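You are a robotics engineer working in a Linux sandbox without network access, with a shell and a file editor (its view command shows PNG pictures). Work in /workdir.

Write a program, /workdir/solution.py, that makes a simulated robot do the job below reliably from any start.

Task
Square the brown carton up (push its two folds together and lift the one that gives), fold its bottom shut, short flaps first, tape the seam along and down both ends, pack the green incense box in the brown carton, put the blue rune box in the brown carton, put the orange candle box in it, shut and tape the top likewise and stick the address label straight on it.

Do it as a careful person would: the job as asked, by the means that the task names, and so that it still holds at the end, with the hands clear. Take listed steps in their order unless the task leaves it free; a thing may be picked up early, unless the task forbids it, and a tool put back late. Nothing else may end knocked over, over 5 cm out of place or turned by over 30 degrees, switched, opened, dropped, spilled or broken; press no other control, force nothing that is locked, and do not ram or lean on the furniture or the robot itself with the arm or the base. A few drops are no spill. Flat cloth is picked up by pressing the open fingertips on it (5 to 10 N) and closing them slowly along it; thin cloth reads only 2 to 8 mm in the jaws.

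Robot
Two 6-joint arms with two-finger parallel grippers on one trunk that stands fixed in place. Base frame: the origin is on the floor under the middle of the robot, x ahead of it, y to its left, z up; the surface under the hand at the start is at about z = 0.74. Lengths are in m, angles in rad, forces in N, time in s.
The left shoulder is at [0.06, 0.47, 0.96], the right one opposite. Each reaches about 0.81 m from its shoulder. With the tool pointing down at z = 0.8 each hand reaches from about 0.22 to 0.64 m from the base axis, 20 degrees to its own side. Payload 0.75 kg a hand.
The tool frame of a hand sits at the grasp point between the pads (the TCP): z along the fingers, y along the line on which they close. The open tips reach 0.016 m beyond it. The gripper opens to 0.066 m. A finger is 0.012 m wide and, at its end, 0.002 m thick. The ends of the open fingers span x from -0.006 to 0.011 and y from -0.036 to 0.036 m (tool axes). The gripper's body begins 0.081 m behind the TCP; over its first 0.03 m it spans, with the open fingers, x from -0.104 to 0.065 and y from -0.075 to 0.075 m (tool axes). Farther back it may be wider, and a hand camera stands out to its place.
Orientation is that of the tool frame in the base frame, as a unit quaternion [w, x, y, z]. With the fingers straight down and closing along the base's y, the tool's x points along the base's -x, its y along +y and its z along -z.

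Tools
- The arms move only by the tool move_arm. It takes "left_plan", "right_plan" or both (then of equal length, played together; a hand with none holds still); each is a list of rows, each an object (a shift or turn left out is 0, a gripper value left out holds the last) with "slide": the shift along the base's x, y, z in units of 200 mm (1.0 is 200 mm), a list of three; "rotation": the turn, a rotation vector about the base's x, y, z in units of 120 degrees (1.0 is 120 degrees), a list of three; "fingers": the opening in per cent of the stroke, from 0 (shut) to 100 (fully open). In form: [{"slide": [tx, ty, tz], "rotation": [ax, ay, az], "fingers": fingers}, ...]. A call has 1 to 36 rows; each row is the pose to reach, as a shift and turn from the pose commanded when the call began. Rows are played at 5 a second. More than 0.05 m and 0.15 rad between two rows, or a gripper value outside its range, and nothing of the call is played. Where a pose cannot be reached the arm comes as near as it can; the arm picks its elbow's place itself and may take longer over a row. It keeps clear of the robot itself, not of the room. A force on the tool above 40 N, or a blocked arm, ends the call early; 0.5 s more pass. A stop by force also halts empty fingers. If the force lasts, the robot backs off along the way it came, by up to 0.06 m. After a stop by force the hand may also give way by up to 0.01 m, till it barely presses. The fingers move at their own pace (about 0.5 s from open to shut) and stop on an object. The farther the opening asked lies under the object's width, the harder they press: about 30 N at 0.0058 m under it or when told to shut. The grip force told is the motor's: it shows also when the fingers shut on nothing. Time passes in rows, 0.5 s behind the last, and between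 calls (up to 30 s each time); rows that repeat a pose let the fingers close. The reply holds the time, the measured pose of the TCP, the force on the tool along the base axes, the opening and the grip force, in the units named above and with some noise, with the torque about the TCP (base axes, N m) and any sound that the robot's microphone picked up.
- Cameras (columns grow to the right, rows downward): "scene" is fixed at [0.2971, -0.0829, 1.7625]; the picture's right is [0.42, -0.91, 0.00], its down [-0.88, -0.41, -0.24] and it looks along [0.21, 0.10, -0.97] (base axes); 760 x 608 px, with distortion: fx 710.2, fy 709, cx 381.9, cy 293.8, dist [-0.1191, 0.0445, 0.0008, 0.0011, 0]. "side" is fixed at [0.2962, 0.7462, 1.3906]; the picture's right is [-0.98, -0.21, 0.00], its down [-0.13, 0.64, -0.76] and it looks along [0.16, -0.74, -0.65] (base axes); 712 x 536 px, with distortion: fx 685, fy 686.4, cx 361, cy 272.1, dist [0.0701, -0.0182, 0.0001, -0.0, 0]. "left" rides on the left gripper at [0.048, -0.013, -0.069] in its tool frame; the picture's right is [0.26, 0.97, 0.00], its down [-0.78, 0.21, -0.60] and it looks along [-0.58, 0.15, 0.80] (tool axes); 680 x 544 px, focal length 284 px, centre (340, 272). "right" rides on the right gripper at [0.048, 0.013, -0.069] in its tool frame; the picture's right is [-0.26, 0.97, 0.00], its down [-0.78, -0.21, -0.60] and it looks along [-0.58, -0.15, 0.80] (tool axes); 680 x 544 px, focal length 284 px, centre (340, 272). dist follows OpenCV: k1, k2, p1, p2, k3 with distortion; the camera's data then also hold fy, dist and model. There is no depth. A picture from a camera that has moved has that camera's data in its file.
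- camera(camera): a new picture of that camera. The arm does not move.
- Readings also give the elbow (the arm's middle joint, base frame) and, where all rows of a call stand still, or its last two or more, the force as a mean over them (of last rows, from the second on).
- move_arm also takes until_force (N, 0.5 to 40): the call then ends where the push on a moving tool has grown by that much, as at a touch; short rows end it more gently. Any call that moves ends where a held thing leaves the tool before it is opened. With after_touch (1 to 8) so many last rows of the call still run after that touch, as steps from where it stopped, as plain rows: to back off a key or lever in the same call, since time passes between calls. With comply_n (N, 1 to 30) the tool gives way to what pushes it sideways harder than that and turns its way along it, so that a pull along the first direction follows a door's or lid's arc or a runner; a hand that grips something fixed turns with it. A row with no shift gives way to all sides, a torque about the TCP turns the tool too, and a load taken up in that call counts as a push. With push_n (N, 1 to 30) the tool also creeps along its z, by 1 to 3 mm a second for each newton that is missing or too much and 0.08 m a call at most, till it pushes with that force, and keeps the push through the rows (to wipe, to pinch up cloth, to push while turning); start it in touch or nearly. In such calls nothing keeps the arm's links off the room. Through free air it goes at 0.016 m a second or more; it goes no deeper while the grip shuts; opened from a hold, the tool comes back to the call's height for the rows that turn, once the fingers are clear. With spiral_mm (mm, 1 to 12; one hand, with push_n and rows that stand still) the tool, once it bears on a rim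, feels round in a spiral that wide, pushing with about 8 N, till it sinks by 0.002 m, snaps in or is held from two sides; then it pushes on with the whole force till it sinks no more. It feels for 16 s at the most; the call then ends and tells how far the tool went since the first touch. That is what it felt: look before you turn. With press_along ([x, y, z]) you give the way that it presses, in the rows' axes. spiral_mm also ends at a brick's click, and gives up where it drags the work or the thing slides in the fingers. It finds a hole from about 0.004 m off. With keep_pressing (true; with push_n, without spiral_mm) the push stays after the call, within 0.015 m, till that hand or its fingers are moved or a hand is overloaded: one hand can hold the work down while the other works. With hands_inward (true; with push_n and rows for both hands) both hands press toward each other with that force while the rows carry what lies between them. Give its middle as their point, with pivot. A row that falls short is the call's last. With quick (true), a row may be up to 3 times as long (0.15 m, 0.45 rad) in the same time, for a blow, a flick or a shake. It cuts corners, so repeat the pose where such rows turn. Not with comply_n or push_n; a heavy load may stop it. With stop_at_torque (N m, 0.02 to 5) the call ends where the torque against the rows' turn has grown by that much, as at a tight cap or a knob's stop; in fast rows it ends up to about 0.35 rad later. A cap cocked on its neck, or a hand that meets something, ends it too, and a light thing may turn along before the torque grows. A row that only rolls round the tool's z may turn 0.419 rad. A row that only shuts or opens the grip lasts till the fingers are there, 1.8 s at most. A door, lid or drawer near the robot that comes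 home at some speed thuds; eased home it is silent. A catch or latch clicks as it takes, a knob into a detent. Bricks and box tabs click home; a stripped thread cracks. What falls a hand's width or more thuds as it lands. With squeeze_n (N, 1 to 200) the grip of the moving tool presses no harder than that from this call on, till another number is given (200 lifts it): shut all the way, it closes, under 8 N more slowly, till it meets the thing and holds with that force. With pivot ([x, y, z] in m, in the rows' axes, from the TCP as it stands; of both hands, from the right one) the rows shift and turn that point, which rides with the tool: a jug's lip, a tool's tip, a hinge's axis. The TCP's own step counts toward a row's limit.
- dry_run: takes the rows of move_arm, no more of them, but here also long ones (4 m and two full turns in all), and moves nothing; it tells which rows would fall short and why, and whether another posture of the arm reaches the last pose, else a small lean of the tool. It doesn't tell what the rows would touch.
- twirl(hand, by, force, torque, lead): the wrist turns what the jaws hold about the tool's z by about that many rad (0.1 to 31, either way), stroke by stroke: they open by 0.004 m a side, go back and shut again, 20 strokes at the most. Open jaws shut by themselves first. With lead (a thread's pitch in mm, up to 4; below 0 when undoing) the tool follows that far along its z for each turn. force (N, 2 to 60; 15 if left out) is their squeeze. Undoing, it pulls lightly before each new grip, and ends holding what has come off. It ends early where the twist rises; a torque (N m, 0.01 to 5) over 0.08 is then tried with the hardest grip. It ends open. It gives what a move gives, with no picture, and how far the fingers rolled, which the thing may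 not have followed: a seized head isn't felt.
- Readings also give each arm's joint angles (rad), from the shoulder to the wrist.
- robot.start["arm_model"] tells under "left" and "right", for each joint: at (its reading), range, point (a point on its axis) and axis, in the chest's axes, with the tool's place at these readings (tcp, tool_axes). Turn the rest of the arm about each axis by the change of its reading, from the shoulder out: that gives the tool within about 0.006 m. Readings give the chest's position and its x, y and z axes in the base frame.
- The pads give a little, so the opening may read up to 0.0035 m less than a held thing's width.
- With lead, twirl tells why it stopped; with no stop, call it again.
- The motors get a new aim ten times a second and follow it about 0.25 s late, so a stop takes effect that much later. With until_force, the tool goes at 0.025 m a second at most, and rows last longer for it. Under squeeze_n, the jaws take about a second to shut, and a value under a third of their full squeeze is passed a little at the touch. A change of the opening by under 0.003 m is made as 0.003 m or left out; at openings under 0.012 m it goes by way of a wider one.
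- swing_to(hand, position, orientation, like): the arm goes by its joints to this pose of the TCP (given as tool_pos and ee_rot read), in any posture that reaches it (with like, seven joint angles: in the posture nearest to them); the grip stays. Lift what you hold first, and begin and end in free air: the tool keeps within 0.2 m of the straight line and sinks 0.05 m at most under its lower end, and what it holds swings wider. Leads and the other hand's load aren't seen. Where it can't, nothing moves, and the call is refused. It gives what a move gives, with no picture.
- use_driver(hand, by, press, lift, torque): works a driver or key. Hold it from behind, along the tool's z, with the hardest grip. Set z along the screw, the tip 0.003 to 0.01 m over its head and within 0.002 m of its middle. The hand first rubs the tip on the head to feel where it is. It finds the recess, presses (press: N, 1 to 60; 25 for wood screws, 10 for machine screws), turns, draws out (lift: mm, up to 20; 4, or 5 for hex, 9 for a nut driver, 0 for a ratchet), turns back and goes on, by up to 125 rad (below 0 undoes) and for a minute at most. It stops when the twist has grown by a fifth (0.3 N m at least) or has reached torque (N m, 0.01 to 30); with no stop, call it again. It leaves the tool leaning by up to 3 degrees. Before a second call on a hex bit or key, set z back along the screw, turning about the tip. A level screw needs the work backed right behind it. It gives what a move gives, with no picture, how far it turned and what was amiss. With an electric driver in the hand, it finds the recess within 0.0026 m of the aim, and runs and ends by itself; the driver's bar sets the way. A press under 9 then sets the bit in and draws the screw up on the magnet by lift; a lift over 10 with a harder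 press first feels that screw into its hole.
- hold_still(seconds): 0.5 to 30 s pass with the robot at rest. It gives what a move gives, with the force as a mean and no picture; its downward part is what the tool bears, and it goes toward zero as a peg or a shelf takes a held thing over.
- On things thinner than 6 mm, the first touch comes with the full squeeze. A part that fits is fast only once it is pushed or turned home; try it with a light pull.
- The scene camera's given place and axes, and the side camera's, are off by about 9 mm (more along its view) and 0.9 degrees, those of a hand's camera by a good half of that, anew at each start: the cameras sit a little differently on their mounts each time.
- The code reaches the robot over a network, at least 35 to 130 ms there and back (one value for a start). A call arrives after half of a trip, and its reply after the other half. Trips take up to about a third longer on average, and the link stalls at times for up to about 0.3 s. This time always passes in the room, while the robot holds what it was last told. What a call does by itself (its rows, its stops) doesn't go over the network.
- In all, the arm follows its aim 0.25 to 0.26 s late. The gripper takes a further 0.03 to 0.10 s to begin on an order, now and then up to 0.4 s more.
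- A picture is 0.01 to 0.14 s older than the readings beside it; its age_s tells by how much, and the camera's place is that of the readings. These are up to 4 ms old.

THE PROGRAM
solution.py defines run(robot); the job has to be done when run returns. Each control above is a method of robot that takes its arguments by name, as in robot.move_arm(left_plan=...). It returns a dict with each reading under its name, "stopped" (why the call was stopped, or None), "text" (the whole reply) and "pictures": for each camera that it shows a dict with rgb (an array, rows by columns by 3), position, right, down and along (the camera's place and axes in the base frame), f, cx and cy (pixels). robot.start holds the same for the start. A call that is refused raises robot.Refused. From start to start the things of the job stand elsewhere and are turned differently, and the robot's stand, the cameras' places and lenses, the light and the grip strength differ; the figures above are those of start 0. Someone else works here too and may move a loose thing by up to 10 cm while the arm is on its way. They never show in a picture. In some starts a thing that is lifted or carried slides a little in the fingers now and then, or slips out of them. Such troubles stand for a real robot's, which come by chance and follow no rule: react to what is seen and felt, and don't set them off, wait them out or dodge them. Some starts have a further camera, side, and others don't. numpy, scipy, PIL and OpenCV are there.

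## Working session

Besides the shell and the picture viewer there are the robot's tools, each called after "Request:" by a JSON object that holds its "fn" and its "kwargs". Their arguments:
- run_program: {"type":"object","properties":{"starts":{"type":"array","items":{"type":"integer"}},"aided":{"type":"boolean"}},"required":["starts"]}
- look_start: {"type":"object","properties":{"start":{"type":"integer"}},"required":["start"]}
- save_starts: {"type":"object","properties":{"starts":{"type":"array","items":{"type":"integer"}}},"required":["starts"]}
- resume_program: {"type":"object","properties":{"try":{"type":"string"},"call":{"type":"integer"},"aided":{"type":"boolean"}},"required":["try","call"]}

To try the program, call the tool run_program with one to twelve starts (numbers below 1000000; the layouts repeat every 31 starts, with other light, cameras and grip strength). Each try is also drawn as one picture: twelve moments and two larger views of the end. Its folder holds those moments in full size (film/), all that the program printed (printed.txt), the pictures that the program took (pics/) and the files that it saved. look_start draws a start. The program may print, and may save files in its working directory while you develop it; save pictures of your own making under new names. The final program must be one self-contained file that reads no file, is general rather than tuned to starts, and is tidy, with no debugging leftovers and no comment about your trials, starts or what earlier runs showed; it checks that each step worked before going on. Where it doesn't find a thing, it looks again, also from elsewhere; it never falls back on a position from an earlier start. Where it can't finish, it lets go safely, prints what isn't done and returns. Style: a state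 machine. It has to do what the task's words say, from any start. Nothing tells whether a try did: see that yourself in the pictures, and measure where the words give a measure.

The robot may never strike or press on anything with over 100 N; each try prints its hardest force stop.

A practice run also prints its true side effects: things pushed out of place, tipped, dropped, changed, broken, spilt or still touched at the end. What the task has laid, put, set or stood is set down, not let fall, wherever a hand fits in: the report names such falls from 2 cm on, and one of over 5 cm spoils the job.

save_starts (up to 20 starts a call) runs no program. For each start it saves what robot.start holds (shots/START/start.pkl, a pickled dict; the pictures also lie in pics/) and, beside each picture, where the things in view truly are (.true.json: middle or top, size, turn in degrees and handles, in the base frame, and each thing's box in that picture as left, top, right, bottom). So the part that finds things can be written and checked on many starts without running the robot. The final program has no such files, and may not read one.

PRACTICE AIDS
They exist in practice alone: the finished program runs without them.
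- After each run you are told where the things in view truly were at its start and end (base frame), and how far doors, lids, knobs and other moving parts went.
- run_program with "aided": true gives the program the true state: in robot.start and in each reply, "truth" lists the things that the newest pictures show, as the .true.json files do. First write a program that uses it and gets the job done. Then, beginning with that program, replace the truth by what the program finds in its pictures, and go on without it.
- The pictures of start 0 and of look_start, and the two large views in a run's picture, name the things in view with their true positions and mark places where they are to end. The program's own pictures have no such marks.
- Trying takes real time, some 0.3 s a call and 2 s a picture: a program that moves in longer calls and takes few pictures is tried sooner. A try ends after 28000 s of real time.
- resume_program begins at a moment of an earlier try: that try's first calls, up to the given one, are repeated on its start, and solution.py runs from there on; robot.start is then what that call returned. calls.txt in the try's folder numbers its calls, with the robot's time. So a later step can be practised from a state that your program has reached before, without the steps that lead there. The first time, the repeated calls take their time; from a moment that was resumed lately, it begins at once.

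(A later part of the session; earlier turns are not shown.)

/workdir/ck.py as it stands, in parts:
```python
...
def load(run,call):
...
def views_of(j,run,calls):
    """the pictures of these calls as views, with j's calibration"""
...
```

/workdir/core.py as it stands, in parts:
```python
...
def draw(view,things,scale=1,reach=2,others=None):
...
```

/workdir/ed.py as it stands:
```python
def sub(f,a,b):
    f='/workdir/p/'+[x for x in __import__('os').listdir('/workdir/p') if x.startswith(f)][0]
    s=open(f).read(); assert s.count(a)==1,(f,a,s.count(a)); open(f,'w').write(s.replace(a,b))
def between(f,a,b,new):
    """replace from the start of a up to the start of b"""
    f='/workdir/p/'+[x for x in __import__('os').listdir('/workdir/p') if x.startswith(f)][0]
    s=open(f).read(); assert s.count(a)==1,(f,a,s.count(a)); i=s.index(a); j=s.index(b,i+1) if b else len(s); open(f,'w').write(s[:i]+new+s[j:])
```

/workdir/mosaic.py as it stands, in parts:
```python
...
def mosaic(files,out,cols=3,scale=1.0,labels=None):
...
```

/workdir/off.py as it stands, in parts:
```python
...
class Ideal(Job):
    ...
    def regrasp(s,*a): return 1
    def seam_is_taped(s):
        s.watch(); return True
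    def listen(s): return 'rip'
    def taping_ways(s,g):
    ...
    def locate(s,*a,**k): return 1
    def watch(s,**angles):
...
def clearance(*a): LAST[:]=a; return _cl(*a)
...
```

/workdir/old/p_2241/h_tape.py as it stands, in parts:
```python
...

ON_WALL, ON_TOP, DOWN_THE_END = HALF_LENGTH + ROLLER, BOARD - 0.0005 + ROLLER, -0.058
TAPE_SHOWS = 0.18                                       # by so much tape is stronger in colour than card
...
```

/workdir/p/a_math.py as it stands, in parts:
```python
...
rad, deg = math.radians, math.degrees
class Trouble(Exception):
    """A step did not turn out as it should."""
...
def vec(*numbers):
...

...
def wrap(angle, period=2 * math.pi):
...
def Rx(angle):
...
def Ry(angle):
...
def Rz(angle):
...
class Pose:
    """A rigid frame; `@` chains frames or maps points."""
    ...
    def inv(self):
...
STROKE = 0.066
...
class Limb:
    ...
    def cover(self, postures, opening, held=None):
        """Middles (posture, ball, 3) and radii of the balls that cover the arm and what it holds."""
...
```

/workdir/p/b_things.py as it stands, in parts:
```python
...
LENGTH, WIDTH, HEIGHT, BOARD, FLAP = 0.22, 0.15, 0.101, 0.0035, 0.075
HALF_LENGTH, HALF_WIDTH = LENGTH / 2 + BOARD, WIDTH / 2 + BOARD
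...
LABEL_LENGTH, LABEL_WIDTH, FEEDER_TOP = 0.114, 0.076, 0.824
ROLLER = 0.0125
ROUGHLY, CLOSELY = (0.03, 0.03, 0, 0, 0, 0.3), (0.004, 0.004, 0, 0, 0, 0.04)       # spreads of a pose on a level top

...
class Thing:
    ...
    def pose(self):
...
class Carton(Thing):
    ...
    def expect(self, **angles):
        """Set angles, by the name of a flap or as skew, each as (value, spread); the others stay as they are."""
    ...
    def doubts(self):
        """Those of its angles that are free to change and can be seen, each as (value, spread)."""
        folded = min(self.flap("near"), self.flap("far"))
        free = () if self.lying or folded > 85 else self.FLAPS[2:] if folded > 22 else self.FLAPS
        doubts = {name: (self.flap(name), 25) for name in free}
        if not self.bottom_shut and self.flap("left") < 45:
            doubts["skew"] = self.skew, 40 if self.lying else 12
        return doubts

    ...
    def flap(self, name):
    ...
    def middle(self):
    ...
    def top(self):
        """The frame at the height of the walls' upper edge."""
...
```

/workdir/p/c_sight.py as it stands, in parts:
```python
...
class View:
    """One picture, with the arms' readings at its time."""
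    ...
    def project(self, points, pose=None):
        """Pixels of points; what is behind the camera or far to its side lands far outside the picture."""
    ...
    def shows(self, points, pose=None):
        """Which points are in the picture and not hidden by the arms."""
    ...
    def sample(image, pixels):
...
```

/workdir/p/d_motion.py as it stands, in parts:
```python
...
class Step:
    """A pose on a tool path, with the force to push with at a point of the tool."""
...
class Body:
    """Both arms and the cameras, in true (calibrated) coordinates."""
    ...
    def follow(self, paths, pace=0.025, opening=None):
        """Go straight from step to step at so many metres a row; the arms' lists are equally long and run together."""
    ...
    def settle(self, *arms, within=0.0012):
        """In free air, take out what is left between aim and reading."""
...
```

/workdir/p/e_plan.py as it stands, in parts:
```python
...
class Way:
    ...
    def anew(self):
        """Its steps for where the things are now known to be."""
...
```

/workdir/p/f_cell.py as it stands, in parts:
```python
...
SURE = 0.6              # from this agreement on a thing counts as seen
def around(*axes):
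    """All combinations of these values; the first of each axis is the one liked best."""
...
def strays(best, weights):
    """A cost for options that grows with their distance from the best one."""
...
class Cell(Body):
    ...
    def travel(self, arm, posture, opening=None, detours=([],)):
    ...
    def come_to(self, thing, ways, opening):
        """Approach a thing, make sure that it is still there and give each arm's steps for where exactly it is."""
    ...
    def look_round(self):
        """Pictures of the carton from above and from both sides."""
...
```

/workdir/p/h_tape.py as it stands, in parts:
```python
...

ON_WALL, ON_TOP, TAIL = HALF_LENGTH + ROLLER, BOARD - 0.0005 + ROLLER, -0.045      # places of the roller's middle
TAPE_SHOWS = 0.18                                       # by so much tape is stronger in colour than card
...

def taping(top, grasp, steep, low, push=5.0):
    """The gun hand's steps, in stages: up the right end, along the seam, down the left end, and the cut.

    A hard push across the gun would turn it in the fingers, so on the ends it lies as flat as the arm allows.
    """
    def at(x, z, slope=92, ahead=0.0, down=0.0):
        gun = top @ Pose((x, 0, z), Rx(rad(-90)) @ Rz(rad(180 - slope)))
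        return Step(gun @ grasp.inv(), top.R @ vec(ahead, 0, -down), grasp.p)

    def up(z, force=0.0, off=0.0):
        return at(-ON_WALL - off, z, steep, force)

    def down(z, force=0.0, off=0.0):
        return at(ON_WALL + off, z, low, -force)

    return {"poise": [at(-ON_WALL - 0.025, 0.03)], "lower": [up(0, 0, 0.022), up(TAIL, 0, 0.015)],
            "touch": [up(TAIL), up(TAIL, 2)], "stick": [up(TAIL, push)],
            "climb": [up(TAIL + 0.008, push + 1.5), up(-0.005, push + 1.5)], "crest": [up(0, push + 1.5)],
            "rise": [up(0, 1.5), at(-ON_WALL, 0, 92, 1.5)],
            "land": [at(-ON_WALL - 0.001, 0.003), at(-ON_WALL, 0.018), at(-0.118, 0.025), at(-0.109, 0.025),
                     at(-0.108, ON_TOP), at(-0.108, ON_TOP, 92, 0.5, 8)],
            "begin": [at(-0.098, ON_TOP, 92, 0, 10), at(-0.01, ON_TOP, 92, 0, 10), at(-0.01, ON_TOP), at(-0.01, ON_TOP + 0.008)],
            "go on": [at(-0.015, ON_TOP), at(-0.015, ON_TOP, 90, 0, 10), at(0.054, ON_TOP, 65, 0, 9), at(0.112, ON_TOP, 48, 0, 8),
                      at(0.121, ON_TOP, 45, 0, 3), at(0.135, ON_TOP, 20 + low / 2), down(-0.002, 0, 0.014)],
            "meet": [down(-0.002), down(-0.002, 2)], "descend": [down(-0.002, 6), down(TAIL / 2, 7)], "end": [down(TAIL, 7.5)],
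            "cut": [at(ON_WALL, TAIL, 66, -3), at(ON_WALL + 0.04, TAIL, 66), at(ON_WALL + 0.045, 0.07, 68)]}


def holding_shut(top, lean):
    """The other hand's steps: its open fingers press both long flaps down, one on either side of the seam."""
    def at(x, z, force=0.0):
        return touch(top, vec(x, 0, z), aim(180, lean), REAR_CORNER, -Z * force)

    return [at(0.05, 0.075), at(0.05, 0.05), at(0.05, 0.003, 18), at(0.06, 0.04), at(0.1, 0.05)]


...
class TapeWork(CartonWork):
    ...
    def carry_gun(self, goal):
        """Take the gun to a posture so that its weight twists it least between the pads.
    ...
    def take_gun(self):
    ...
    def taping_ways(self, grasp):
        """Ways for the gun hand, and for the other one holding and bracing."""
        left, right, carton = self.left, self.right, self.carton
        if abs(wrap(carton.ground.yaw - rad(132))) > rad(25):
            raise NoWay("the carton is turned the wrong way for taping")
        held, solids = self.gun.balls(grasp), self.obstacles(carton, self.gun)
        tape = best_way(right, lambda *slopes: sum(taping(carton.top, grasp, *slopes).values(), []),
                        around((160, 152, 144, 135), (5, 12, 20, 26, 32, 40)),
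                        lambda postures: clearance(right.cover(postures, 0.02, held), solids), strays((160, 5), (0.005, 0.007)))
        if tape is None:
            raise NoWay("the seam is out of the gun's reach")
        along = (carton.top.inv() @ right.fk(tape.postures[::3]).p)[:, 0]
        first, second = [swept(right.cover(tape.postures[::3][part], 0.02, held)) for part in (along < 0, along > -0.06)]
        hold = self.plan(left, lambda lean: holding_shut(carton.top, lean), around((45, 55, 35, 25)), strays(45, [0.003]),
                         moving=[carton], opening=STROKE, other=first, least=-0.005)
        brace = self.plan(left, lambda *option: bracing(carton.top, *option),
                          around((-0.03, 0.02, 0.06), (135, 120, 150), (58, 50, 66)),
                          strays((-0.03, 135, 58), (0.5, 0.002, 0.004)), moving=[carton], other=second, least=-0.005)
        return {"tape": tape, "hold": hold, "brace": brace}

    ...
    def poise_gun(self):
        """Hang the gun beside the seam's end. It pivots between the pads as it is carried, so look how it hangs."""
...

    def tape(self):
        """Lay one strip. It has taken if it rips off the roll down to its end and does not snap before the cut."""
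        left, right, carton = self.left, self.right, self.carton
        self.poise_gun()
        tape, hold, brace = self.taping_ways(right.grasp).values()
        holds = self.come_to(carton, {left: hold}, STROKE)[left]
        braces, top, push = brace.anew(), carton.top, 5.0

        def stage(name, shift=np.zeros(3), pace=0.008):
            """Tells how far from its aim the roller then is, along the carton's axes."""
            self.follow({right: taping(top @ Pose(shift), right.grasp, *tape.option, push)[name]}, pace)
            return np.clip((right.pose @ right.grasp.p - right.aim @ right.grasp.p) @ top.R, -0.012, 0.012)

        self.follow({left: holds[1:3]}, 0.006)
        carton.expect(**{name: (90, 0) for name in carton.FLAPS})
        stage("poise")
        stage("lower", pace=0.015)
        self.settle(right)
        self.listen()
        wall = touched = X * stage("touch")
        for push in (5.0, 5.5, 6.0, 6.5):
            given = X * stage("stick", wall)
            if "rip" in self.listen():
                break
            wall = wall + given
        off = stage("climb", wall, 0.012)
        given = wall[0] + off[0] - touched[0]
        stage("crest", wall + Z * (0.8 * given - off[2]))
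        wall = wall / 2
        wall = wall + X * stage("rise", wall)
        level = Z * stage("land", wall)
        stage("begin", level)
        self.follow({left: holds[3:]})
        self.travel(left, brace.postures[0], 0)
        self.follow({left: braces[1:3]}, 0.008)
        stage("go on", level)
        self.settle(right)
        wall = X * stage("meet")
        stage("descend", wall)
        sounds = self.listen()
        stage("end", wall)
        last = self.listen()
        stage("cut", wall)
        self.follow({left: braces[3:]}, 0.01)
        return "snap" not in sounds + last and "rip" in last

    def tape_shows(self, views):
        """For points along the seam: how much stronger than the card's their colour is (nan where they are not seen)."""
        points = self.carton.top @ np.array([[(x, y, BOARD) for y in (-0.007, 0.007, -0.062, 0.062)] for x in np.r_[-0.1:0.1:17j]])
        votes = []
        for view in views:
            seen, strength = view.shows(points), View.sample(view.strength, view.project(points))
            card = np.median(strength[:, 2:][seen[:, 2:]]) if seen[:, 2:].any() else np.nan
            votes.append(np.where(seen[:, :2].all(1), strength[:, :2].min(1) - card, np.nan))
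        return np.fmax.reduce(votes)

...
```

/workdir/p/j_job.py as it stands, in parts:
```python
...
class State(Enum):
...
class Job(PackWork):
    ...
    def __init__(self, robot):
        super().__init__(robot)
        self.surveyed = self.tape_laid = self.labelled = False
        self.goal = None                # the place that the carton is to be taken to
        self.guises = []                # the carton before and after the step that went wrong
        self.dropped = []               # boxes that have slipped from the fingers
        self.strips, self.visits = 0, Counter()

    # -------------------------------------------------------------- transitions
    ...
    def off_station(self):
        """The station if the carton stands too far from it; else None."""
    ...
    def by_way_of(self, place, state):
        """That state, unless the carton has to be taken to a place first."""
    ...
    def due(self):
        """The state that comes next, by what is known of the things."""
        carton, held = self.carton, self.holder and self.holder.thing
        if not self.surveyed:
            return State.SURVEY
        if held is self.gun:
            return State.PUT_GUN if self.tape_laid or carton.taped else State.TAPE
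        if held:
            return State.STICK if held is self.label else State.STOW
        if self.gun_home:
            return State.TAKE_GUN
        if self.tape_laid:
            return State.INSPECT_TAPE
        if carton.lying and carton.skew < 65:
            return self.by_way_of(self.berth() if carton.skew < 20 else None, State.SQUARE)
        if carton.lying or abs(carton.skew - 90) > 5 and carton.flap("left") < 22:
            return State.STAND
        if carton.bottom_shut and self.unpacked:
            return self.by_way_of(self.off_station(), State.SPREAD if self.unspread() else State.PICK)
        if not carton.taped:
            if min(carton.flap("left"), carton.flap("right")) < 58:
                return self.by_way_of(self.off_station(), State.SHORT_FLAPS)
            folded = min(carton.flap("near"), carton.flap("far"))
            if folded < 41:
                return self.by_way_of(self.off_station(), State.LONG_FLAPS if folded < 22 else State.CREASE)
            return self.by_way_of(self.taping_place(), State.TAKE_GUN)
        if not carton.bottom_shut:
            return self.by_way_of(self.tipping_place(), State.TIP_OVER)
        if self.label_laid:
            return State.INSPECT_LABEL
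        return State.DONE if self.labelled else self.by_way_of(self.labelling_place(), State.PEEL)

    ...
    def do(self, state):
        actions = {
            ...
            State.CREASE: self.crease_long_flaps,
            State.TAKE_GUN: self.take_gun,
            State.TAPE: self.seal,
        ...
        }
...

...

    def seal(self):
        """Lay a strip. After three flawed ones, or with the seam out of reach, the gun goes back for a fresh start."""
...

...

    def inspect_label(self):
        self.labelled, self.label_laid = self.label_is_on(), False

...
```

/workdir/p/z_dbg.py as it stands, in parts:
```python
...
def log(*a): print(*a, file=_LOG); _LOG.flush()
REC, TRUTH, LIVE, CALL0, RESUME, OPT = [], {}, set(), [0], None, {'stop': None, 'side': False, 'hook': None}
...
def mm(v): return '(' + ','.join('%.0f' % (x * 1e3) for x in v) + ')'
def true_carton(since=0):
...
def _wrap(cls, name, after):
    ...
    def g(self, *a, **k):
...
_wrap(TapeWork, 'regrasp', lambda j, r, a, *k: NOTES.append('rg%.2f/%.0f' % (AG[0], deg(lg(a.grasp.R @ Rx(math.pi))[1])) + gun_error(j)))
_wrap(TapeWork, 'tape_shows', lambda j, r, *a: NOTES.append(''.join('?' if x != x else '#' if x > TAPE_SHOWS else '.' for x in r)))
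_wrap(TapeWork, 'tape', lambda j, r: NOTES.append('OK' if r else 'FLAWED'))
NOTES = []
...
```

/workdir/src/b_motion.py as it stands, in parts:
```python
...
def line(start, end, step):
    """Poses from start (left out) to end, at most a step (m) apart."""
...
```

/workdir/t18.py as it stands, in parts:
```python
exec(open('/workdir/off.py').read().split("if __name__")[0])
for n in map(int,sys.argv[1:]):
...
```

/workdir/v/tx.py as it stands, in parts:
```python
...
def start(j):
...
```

View /tmp/a.png

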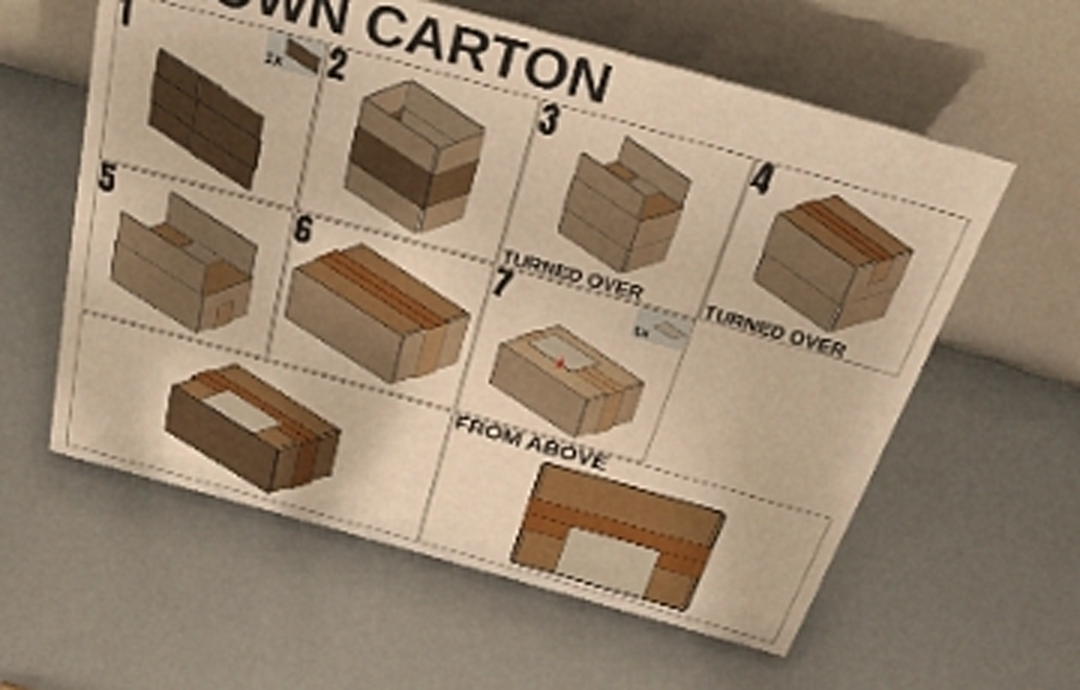

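```bash
cd /workdir; export OMP_NUM_THREADS=1 OPENBLAS_NUM_THREADS=1; grep -h "INSPECT_TAPE" runs/082_start{74,93,81,67}/log.txt | cut -c1-40
cat > t28.py <<'E'
exec(open('/workdir/ck.py').read())
ims=[]
for run in ('082_start74','082_start93'):
  for f in sorted(glob.glob(f'runs/{run}/ck_*INSPECT_TAPE.pkl')):
    c=int(f.split('ck_')[1][:4]); j=load(run,c); vs=views_of(j,run,list(range(c+1,c+9)))
    for v in vs[:2]:
        im=draw(v,[]); P=v.project(j.carton.top@np.array([(s*HALF_LENGTH,y,z) for s in(1,-1) for y in(-.04,.04) for z in(-.01,-.03,-.05)]))
        for p in P: cv2.circle(im,tuple(np.int32(p)),1,(0,255,0),-1)
        x,y=np.int32(v.project(j.carton.middle.p)); x=np.clip(x,130,550); y=np.clip(y,110,430); ims.append(cv2.resize(im[y-110:y+110,x-130:x+130],None,fx=1.5,fy=1.5))
mosaic(ims,'/tmp/a.png',3,1)
E
python3 t28.py
```

```text
303 INSPECT_TAPE ################# M (45
669 INSPECT_TAPE ################# M (45
340 INSPECT_TAPE ################# M (44
424 INSPECT_TAPE ################# M (45
293 INSPECT_TAPE ################# M (45
```

View /tmp/a.png

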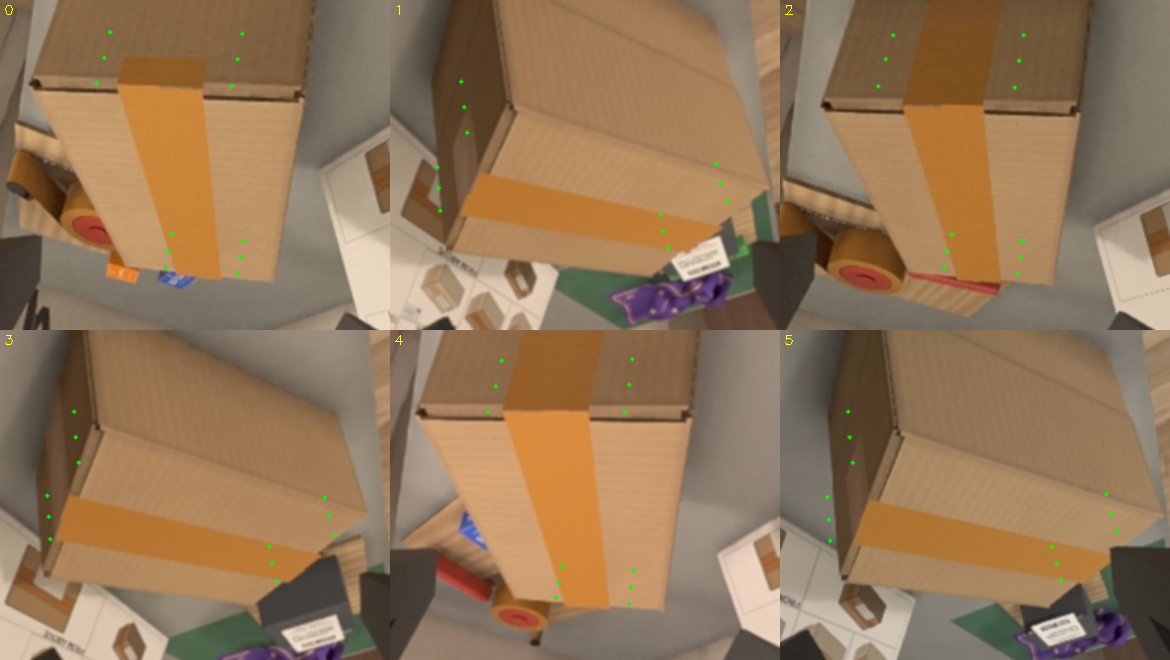

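```bash
cd /workdir; export OMP_NUM_THREADS=1 OPENBLAS_NUM_THREADS=1
cat > e1.py <<'E'
from ed import *
sub('h_','BOARD - 0.0005 + ROLLER, -0.045 ','BOARD - 0.0005 + ROLLER, -0.05 ')
between('h_','''def taping(top, grasp''','''def holding_shut''','''class Strip:
    """The gun hand's steps for a strip: up the right end, along the seam, down the left end, and the cut.

    A hard push across the gun pries the jaws open, so on the ends it lies as flat as the table and the arm allow:
    at the slopes steep and low at the strip's ends, and flatter towards the top by a share of what is gained in height.
    """

    def __init__(self, top, grasp, steep, low, share):
        self.top, self.grasp = top, grasp
        self.steep, self.low = (steep, min(176, steep + 22 * share)), (low, max(-4, low - 16 * share))
        self.along = self.level = 0.0       # how far off the carton has been felt to be

    def at(self, x, z, slope=92, ahead=0.0, down=0.0):
        gun = self.top @ Pose((x + self.along, 0, z + self.level), Rx(rad(-90)) @ Rz(rad(180 - slope)))
        return Step(gun @ self.grasp.inv(), self.top.R @ vec(ahead, 0, -down), self.grasp.p)

    def up(self, z, force=0.0, off=0.0):
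        return self.at(-ON_WALL - off, z, np.interp(z, (TAIL, 0), self.steep), force)

    def down(self, z, force=0.0, off=0.0):
        return self.at(ON_WALL + off, z, np.interp(z, (TAIL, 0), self.low), -force)

    def roller(self, arm, width):
        """Where the roller is. If the jaws have opened beyond that width, the gun has turned downwards in them."""
        hand = self.top.inv() @ arm.pose
        lever, turn = hand.R @ self.grasp.p, np.interp(arm.width - width, (0.0001, 0.0003, 0.01), (0, 0.04, 0.53))
        return hand.p + lever - vec(self.along, 0, self.level) + turn * np.sign(lever[0]) * vec(lever[2], 0, -lever[0])

    def lower(self):
        return [self.at(-ON_WALL - 0.025, 0.03), self.up(0, 0, 0.022), self.up(TAIL, 0, 0.015)]

    def hop(self, x, z):
        """From there at the right end's top to over the seam."""
        return [self.at(x, z, self.steep[1]), self.at(x, 0.028, self.steep[1]), self.at(max(x, -0.106), 0.028)]

    def begin(self, x):
        at = self.at
        return [at(x + 0.008, ON_TOP, 92, 0, 10), at(-0.01, ON_TOP, 92, 0, 10), at(-0.01, ON_TOP), at(-0.01, ON_TOP + 0.008)]

    def go_on(self):
        at = self.at
        return [at(-0.015, ON_TOP), at(-0.015, ON_TOP, 90, 0, 10), at(0.054, ON_TOP, 68, 0, 10), at(0.114, ON_TOP, 50, 0, 9),
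                at(0.123, ON_TOP, 47, 0, 3), at(0.138, ON_TOP, 22 + self.low[1] / 2), self.down(-0.007, 0, 0.015)]

    def cut(self):
        return [self.at(ON_WALL, TAIL, 66, -3), self.at(ON_WALL + 0.04, TAIL, 66), self.at(ON_WALL + 0.045, 0.07, 68)]

    def steps(self):
        return (self.lower() + [self.up(TAIL)] + self.hop(-ON_WALL, 0) + self.begin(-0.106) + self.go_on()
                + [self.down(-0.007), self.down(TAIL)] + self.cut())


''')
sub('h_','''at(0.05, 0.003, 18), at(0.06, 0.04), at(0.1, 0.05)]''','''at(0.05, 0.003, 18), at(0.05, 0.006), at(0.055, 0.04), at(0.1, 0.05)]''')
sub('h_','''lambda *slopes: sum(taping(carton.top, grasp, *slopes).values(), []),
                        around((160, 152, 144, 135), (5, 12, 20, 26, 32, 40)),
                        lambda postures: clearance(right.cover(postures, 0.02, held), solids), strays((160, 5), (0.005, 0.007)))''',
'''lambda *slopes: Strip(carton.top, grasp, *slopes).steps(),
                        around((172, 162, 152, 147, 141, 134), (2, 10, 17, 23, 30, 38), (1, 0.5, 0)),
                        lambda postures: clearance(right.cover(postures, 0.02, held), solids),
                        strays((172, 2, 1), (0.004, 0.006, 0.12)), enough=0.008)''')
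between('h_','''    def tape(self):''','''    def tape_shows''','''    def tape(self):
        """Lay one strip. It is sound if it rips off the roll at its first end and does not snap before the cut."""
        left, right, carton = self.left, self.right, self.carton
        self.poise_gun()
        tape, hold, brace = self.taping_ways(right.grasp).values()
        holds = self.come_to(carton, {left: hold}, STROKE)[left]
        strip = Strip(carton.top, right.grasp, *tape.option)
        roller = partial(strip.roller, right, right.width)

        def go(steps, pace=0.008):
            self.follow({right: steps}, pace)

        def roll(wall, z, goal, force):
            """Roll along an end wall, from a height till the roller is at another; gives the height asked for last."""
            for _ in range(8):
                if (goal - roller()[2]) * np.sign(goal - TAIL / 2) < 0.004:
                    break
                z += np.clip(goal - roller()[2], -0.015, 0.015)
                go([wall(z, force)])
            return z

        self.follow({left: holds[1:3]}, 0.006)
        carton.expect(**{name: (90, 0) for name in carton.FLAPS})
        go(strip.lower(), 0.015)
        self.settle(right)
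        self.listen()
        go([strip.up(TAIL), strip.up(TAIL, 2)])
        strip.along += np.clip(roller()[0] + ON_WALL, -0.012, 0.012)
        for push in (5, 6.5, 8, 9.5):
            go([strip.up(TAIL, push)])
            begun = "rip" in self.listen()
            if begun:
                break
        z = roll(strip.up, TAIL, -0.002, push + 1.5)
        x = max(roller()[0], -ON_WALL)
        go(strip.hop(x, z))
        self.settle(right)
        x = max(x, -0.106)
        go([strip.at(x, ON_TOP), strip.at(x, ON_TOP, 92, 0.5, 8)])
        strip.level += np.clip(roller()[2] - ON_TOP, -0.006, 0.006)
        go(strip.begin(x))

        self.follow({left: holds[3:]}, 0.012)
        self.travel(left, brace.postures[0], 0)
        self.follow({left: brace.anew()[1:3]}, 0.008)
        go(strip.go_on())
        self.settle(right)
        go([strip.down(-0.007), strip.down(-0.007, 2)])
        strip.along += np.clip(roller()[0] - ON_WALL, -0.012, 0.012)
        go([strip.down(-0.007, 6)])
        roll(strip.down, -0.007, TAIL, 7)
        snapped = "snap" in self.listen()
        go(strip.cut())
        self.follow({left: brace.anew()[3:]}, 0.01)
        self.carry_gun(tape.postures[0])
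        return begun and not snapped

''')
between('h_','''    def tape_shows''',None,'''    def tape_shows(self, views, line, aside):
        """For points on a line of the carton: how much stronger their colour is than that so far aside (nan if hidden)."""
        points = self.carton.top @ (line[:, None] + Y * vec(-0.007, 0.007, -aside, aside)[:, None])
        votes = []
        for view in views:
            seen, strength = view.shows(points), View.sample(view.strength, view.project(points))
            card = np.median(strength[:, 2:][seen[:, 2:]]) if seen[:, 2:].any() else np.nan
            votes.append(np.where(seen[:, :2].all(1), strength[:, :2].min(1) - card, np.nan))
        return np.fmax.reduce(votes)

    def look_at_tape(self):
        """Whether tape covers the whole seam, and whether it goes down the left end; also reads the long flaps."""
        carton, views = self.carton, self.look_round()
        share = self.locate(views, **{name: (90, 0) for name in carton.FLAPS})
        seam = self.tape_shows(views, np.linspace((-0.1, 0, BOARD), (0.1, 0, BOARD), 17), 0.062)
        if share < SURE or (seam > TAPE_SHOWS).mean() < 0.3:
            if self.locate(views, near=(50, 25), far=(50, 25)) < SURE:
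                raise Trouble("the carton is not as expected")
            return False, False
        facing = [view for view in views if (carton.top.inv() @ view.pose.p)[0] > HALF_LENGTH + 0.08] or views
        tail = self.tape_shows(facing, np.linspace((HALF_LENGTH, 0, -0.008), (HALF_LENGTH, 0, -0.036), 5), 0.05)
        return not (seam < TAPE_SHOWS).any(), not (tail < TAPE_SHOWS).any()
''')
sub('j_','''        self.strips, self.visits = 0, Counter()
''','''        self.strips = []                # whether each of those on the seam in work has sounded right
        self.tries = 0                  # that are left with the present grip on the tape gun
        self.visits = Counter()
''')
sub('j_','''        if held is self.gun:
            return State.PUT_GUN if self.tape_laid or carton.taped else State.TAPE
''','''        folded = min(carton.flap("near"), carton.flap("far"))
        if self.tape_laid:
            return State.INSPECT_TAPE
        if held is self.gun:
            return State.TAPE if self.tries and not carton.taped and folded >= CREASED else State.PUT_GUN
''')
sub('j_','''        if self.tape_laid:
            return State.INSPECT_TAPE
        if carton.lying and''','''        if carton.lying and''')
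sub('j_','''            folded = min(carton.flap("near"), carton.flap("far"))
            if folded < 41:
                return self.by_way_of(self.off_station(), State.LONG_FLAPS if folded < 22 else State.CREASE)''','''            if folded < CREASED:
                return self.by_way_of(self.off_station(), State.LONG_FLAPS if folded < BENT else State.CREASE)''')
sub('j_','abs(carton.skew - 90) > 5 and carton.flap("left") < 22','carton.skew < 84 and carton.flap("left") < BENT')
sub('b_','if folded > 22','if folded > BENT')
sub('b_','''ROLLER = 0.0125
''','''BENT, CREASED = 22, 41          # degrees from which a long flap holds the short ones down, and can be taped
ROLLER = 0.0125
''')
sub('j_','State.TAKE_GUN: self.take_gun','State.TAKE_GUN: self.arm_with_gun')
between('j_','''    def seal(self):''','''    def inspect_label''','''    def arm_with_gun(self):
        self.tries = 3
        self.take_gun()

    def seal(self):
        """Lay a strip. With the seam out of reach, the gun is to go back for a fresh start."""
        self.tries -= 1
        try:
            self.strips.append(self.tape())
        except NoWay:
            self.tries = 0
            raise
        self.tape_laid = True

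    def inspect_tape(self):
        """One sound strip will do. Flawed ones mend each other, so less is asked the more there are."""
        covered, down_the_end = self.look_at_tape()
        count, self.tape_laid = len(self.strips), False
        if covered and (down_the_end or count > 4) and (self.strips[-1] or count > 2):
            self.carton.taped, self.strips = True, []

''')
sub('z_','''_wrap(TapeWork, 'tape_shows', lambda j, r, *a: NOTES.append(''.join('?' if x != x else '#' if x > TAPE_SHOWS else '.' for x in r)))''','''_wrap(TapeWork, 'tape_shows', lambda j, r, *a: NOTES.append(''.join('?' if x != x else '#' if x > TAPE_SHOWS else '.' for x in r) + '%.2f' % np.nanmin(np.r_[r, 9])))''')
E
python3 e1.py
cat > v/tt.py <<'E'
import sys as _sys
_fo = Body.follow
def _dfo(j, paths, *a, **k):
    h = len(j.heard); _fo(j, paths, *a, **k); f = _sys._getframe(1)
    if f.f_code.co_name != 'go' or j.right.thing is not j.gun: return
    a = j.right; U = j.carton.top.inv(); g = TRUTH.get('red tape gun'); tc = true_carton(0); M = U @ a.pose @ a.grasp; F = f.f_back if f.f_back.f_code.co_name == 'tape' else f.f_back.f_back
    c, hd = U @ vec(*g['centre']), U @ vec(*g['handles'][0]); d, m = c - hd, M.R @ vec(0.094, 0.018, 0); th = wrap(math.atan2(d[0], d[2]) - math.atan2(m[0], m[2]))
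    r = c + Ry(th) @ M.R @ vec(0.141, -0.05, 0); r[1] += (d - m)[1] * 1.5; car = U @ tc[0].p + Z * 0.0505 if tc else np.zeros(3)
    log('   ', f.f_back.f_lineno % 100, f"c{mm(car[:2])} w{a.width * 1e3:.1f} est{mm(F.f_locals['roller']())} true{mm(r - car)} {deg(th):.0f}", j.heard[h:].replace('rip', 'r').replace(', ', ''))
Body.follow = _dfo
_wrap(TapeWork, 'taping_ways', lambda j, r, g: TW.__setitem__(0, [w.option for w in r.values()]))
TW = [0]
_wrap(TapeWork, 'tape', lambda j, r: log(TW))
E
python3 - <<'E'
s=open('/workdir/off.py').read()
s=s.replace("    def seam_is_taped(s):\n        s.watch(); return True","    def look_at_tape(s):\n        s.watch(); return True,True")
open('/workdir/off.py','w').write(s)
E
cat par.sh; tail -22 off.py; python3 off.py 5 | grep -E "TAPE|CREASE|LONG|DONE|Tr" | cut -c1-300
```

```text
#!/bin/bash
# par.sh script [layouts]: two processes
export OMP_NUM_THREADS=1 OPENBLAS_NUM_THREADS=1; s=$1; shift; a=(${@:-$(seq 0 30)}); e=(); o=()
for i in "${!a[@]}"; do (( i % 2 )) && o+=(${a[i]}) || e+=(${a[i]}); done
python3 $s ${e[@]} > v/o1.txt 2>&1 & python3 $s ${o[@]} > v/o2.txt 2>&1; wait; cat v/o1.txt v/o2.txt | cut -c1-${W:-230}
            out.append((min(e,0.05)+min(r.min(),0.005)*10,f'   {o} bend {b} ease {e:.2f} at {i/3:.1f}/{len(st)} {"lo hi st".split()[k//6]}{k%6} room {r.min()*1e3:.0f} at {r.argmin()/3:.1f} '+(culprit() if e>-0.3 else '')))
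    for x in sorted(out,reverse=True)[:n]: print(x[1])
_gw=Job.gun_way
def gun_way(s,*a):
    w=_gw(s,*a); s.gw=('gun',w.option,round(w.ease,2),round(w.room*1e3)); s.ws.append(s.gw); return w
Job.gun_way=gun_way
_b=Cell(Still(START)); MOUNT={a.hand:a.camera.mount for a in _b.arms}
def go(n,verbose=False,upto=None,job=None):
    j=job or Ideal(n); j.ws=[]; seq=[]; t0=time.process_time(); st=None
    try:
        for i in range(40):
            st=j.due()
            if st is State.DONE or (upto and upto(j,st)): break
            j.ws=[]; WHY.clear(); t=time.process_time(); j.do(st); seq.append(st.name)
            if verbose: print(st.name,'%.1fs'%(time.process_time()-t),j.ws[-4:],j.notes); j.notes=[]
    except Trouble as e:
        tb=traceback.extract_tb(e.__traceback__); print(n,'FAIL',len(seq),st.name,e,[f.name+':'+str(f.lineno) for f in tb[2:]][-4:]); WHY and why(4 if verbose else 1); return j
    if not upto: print(n,st.name,len(seq),'%.0fs'%(time.process_time()-t0),set(j.notes))
    return j
if __name__=='__main__':
    ns=[int(x) for x in sys.argv[1:]]
    for n in ns: go(n,len(ns)==1)
LONG_FLAPS 0.1s [('l', (0, 0), 0.32, 40), ('r', (60,), 0.55, 40), ('l', (60,), 0.43, 40)] []
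CREASE 0.0s [('l', (-15, 50), 0.38, 40), ('r', (-15, 50), 0.23, 40)] []
TAPE 0.3s [('l', (45,), 0.19, 40), ('l', (0.02, 135, 58), 0.32, 18), ('l', (45,), 0.19, 40), ('l', (0.02, 135, 58), 0.32, 18)] []
INSPECT_TAPE 0.0s [] []
LONG_FLAPS 0.1s [('l', (0, 0), 0.36, 40), ('r', (60,), 0.34, 40), ('l', (70,), 0.18, 40)] []
CREASE 0.1s [('l', (-15, 50), 0.37, 40), ('r', (-5, 50), 0.34, 40)] []
TAPE 1.2s [('l', (35,), 0.27, 39), ('l', (0.02, 135, 58), 0.26, 18), ('l', (35,), 0.27, 39), ('l', (0.02, 135, 58), 0.26, 18)] []
INSPECT_TAPE 0.0s [] []
5 DONE 34 54s set()
```

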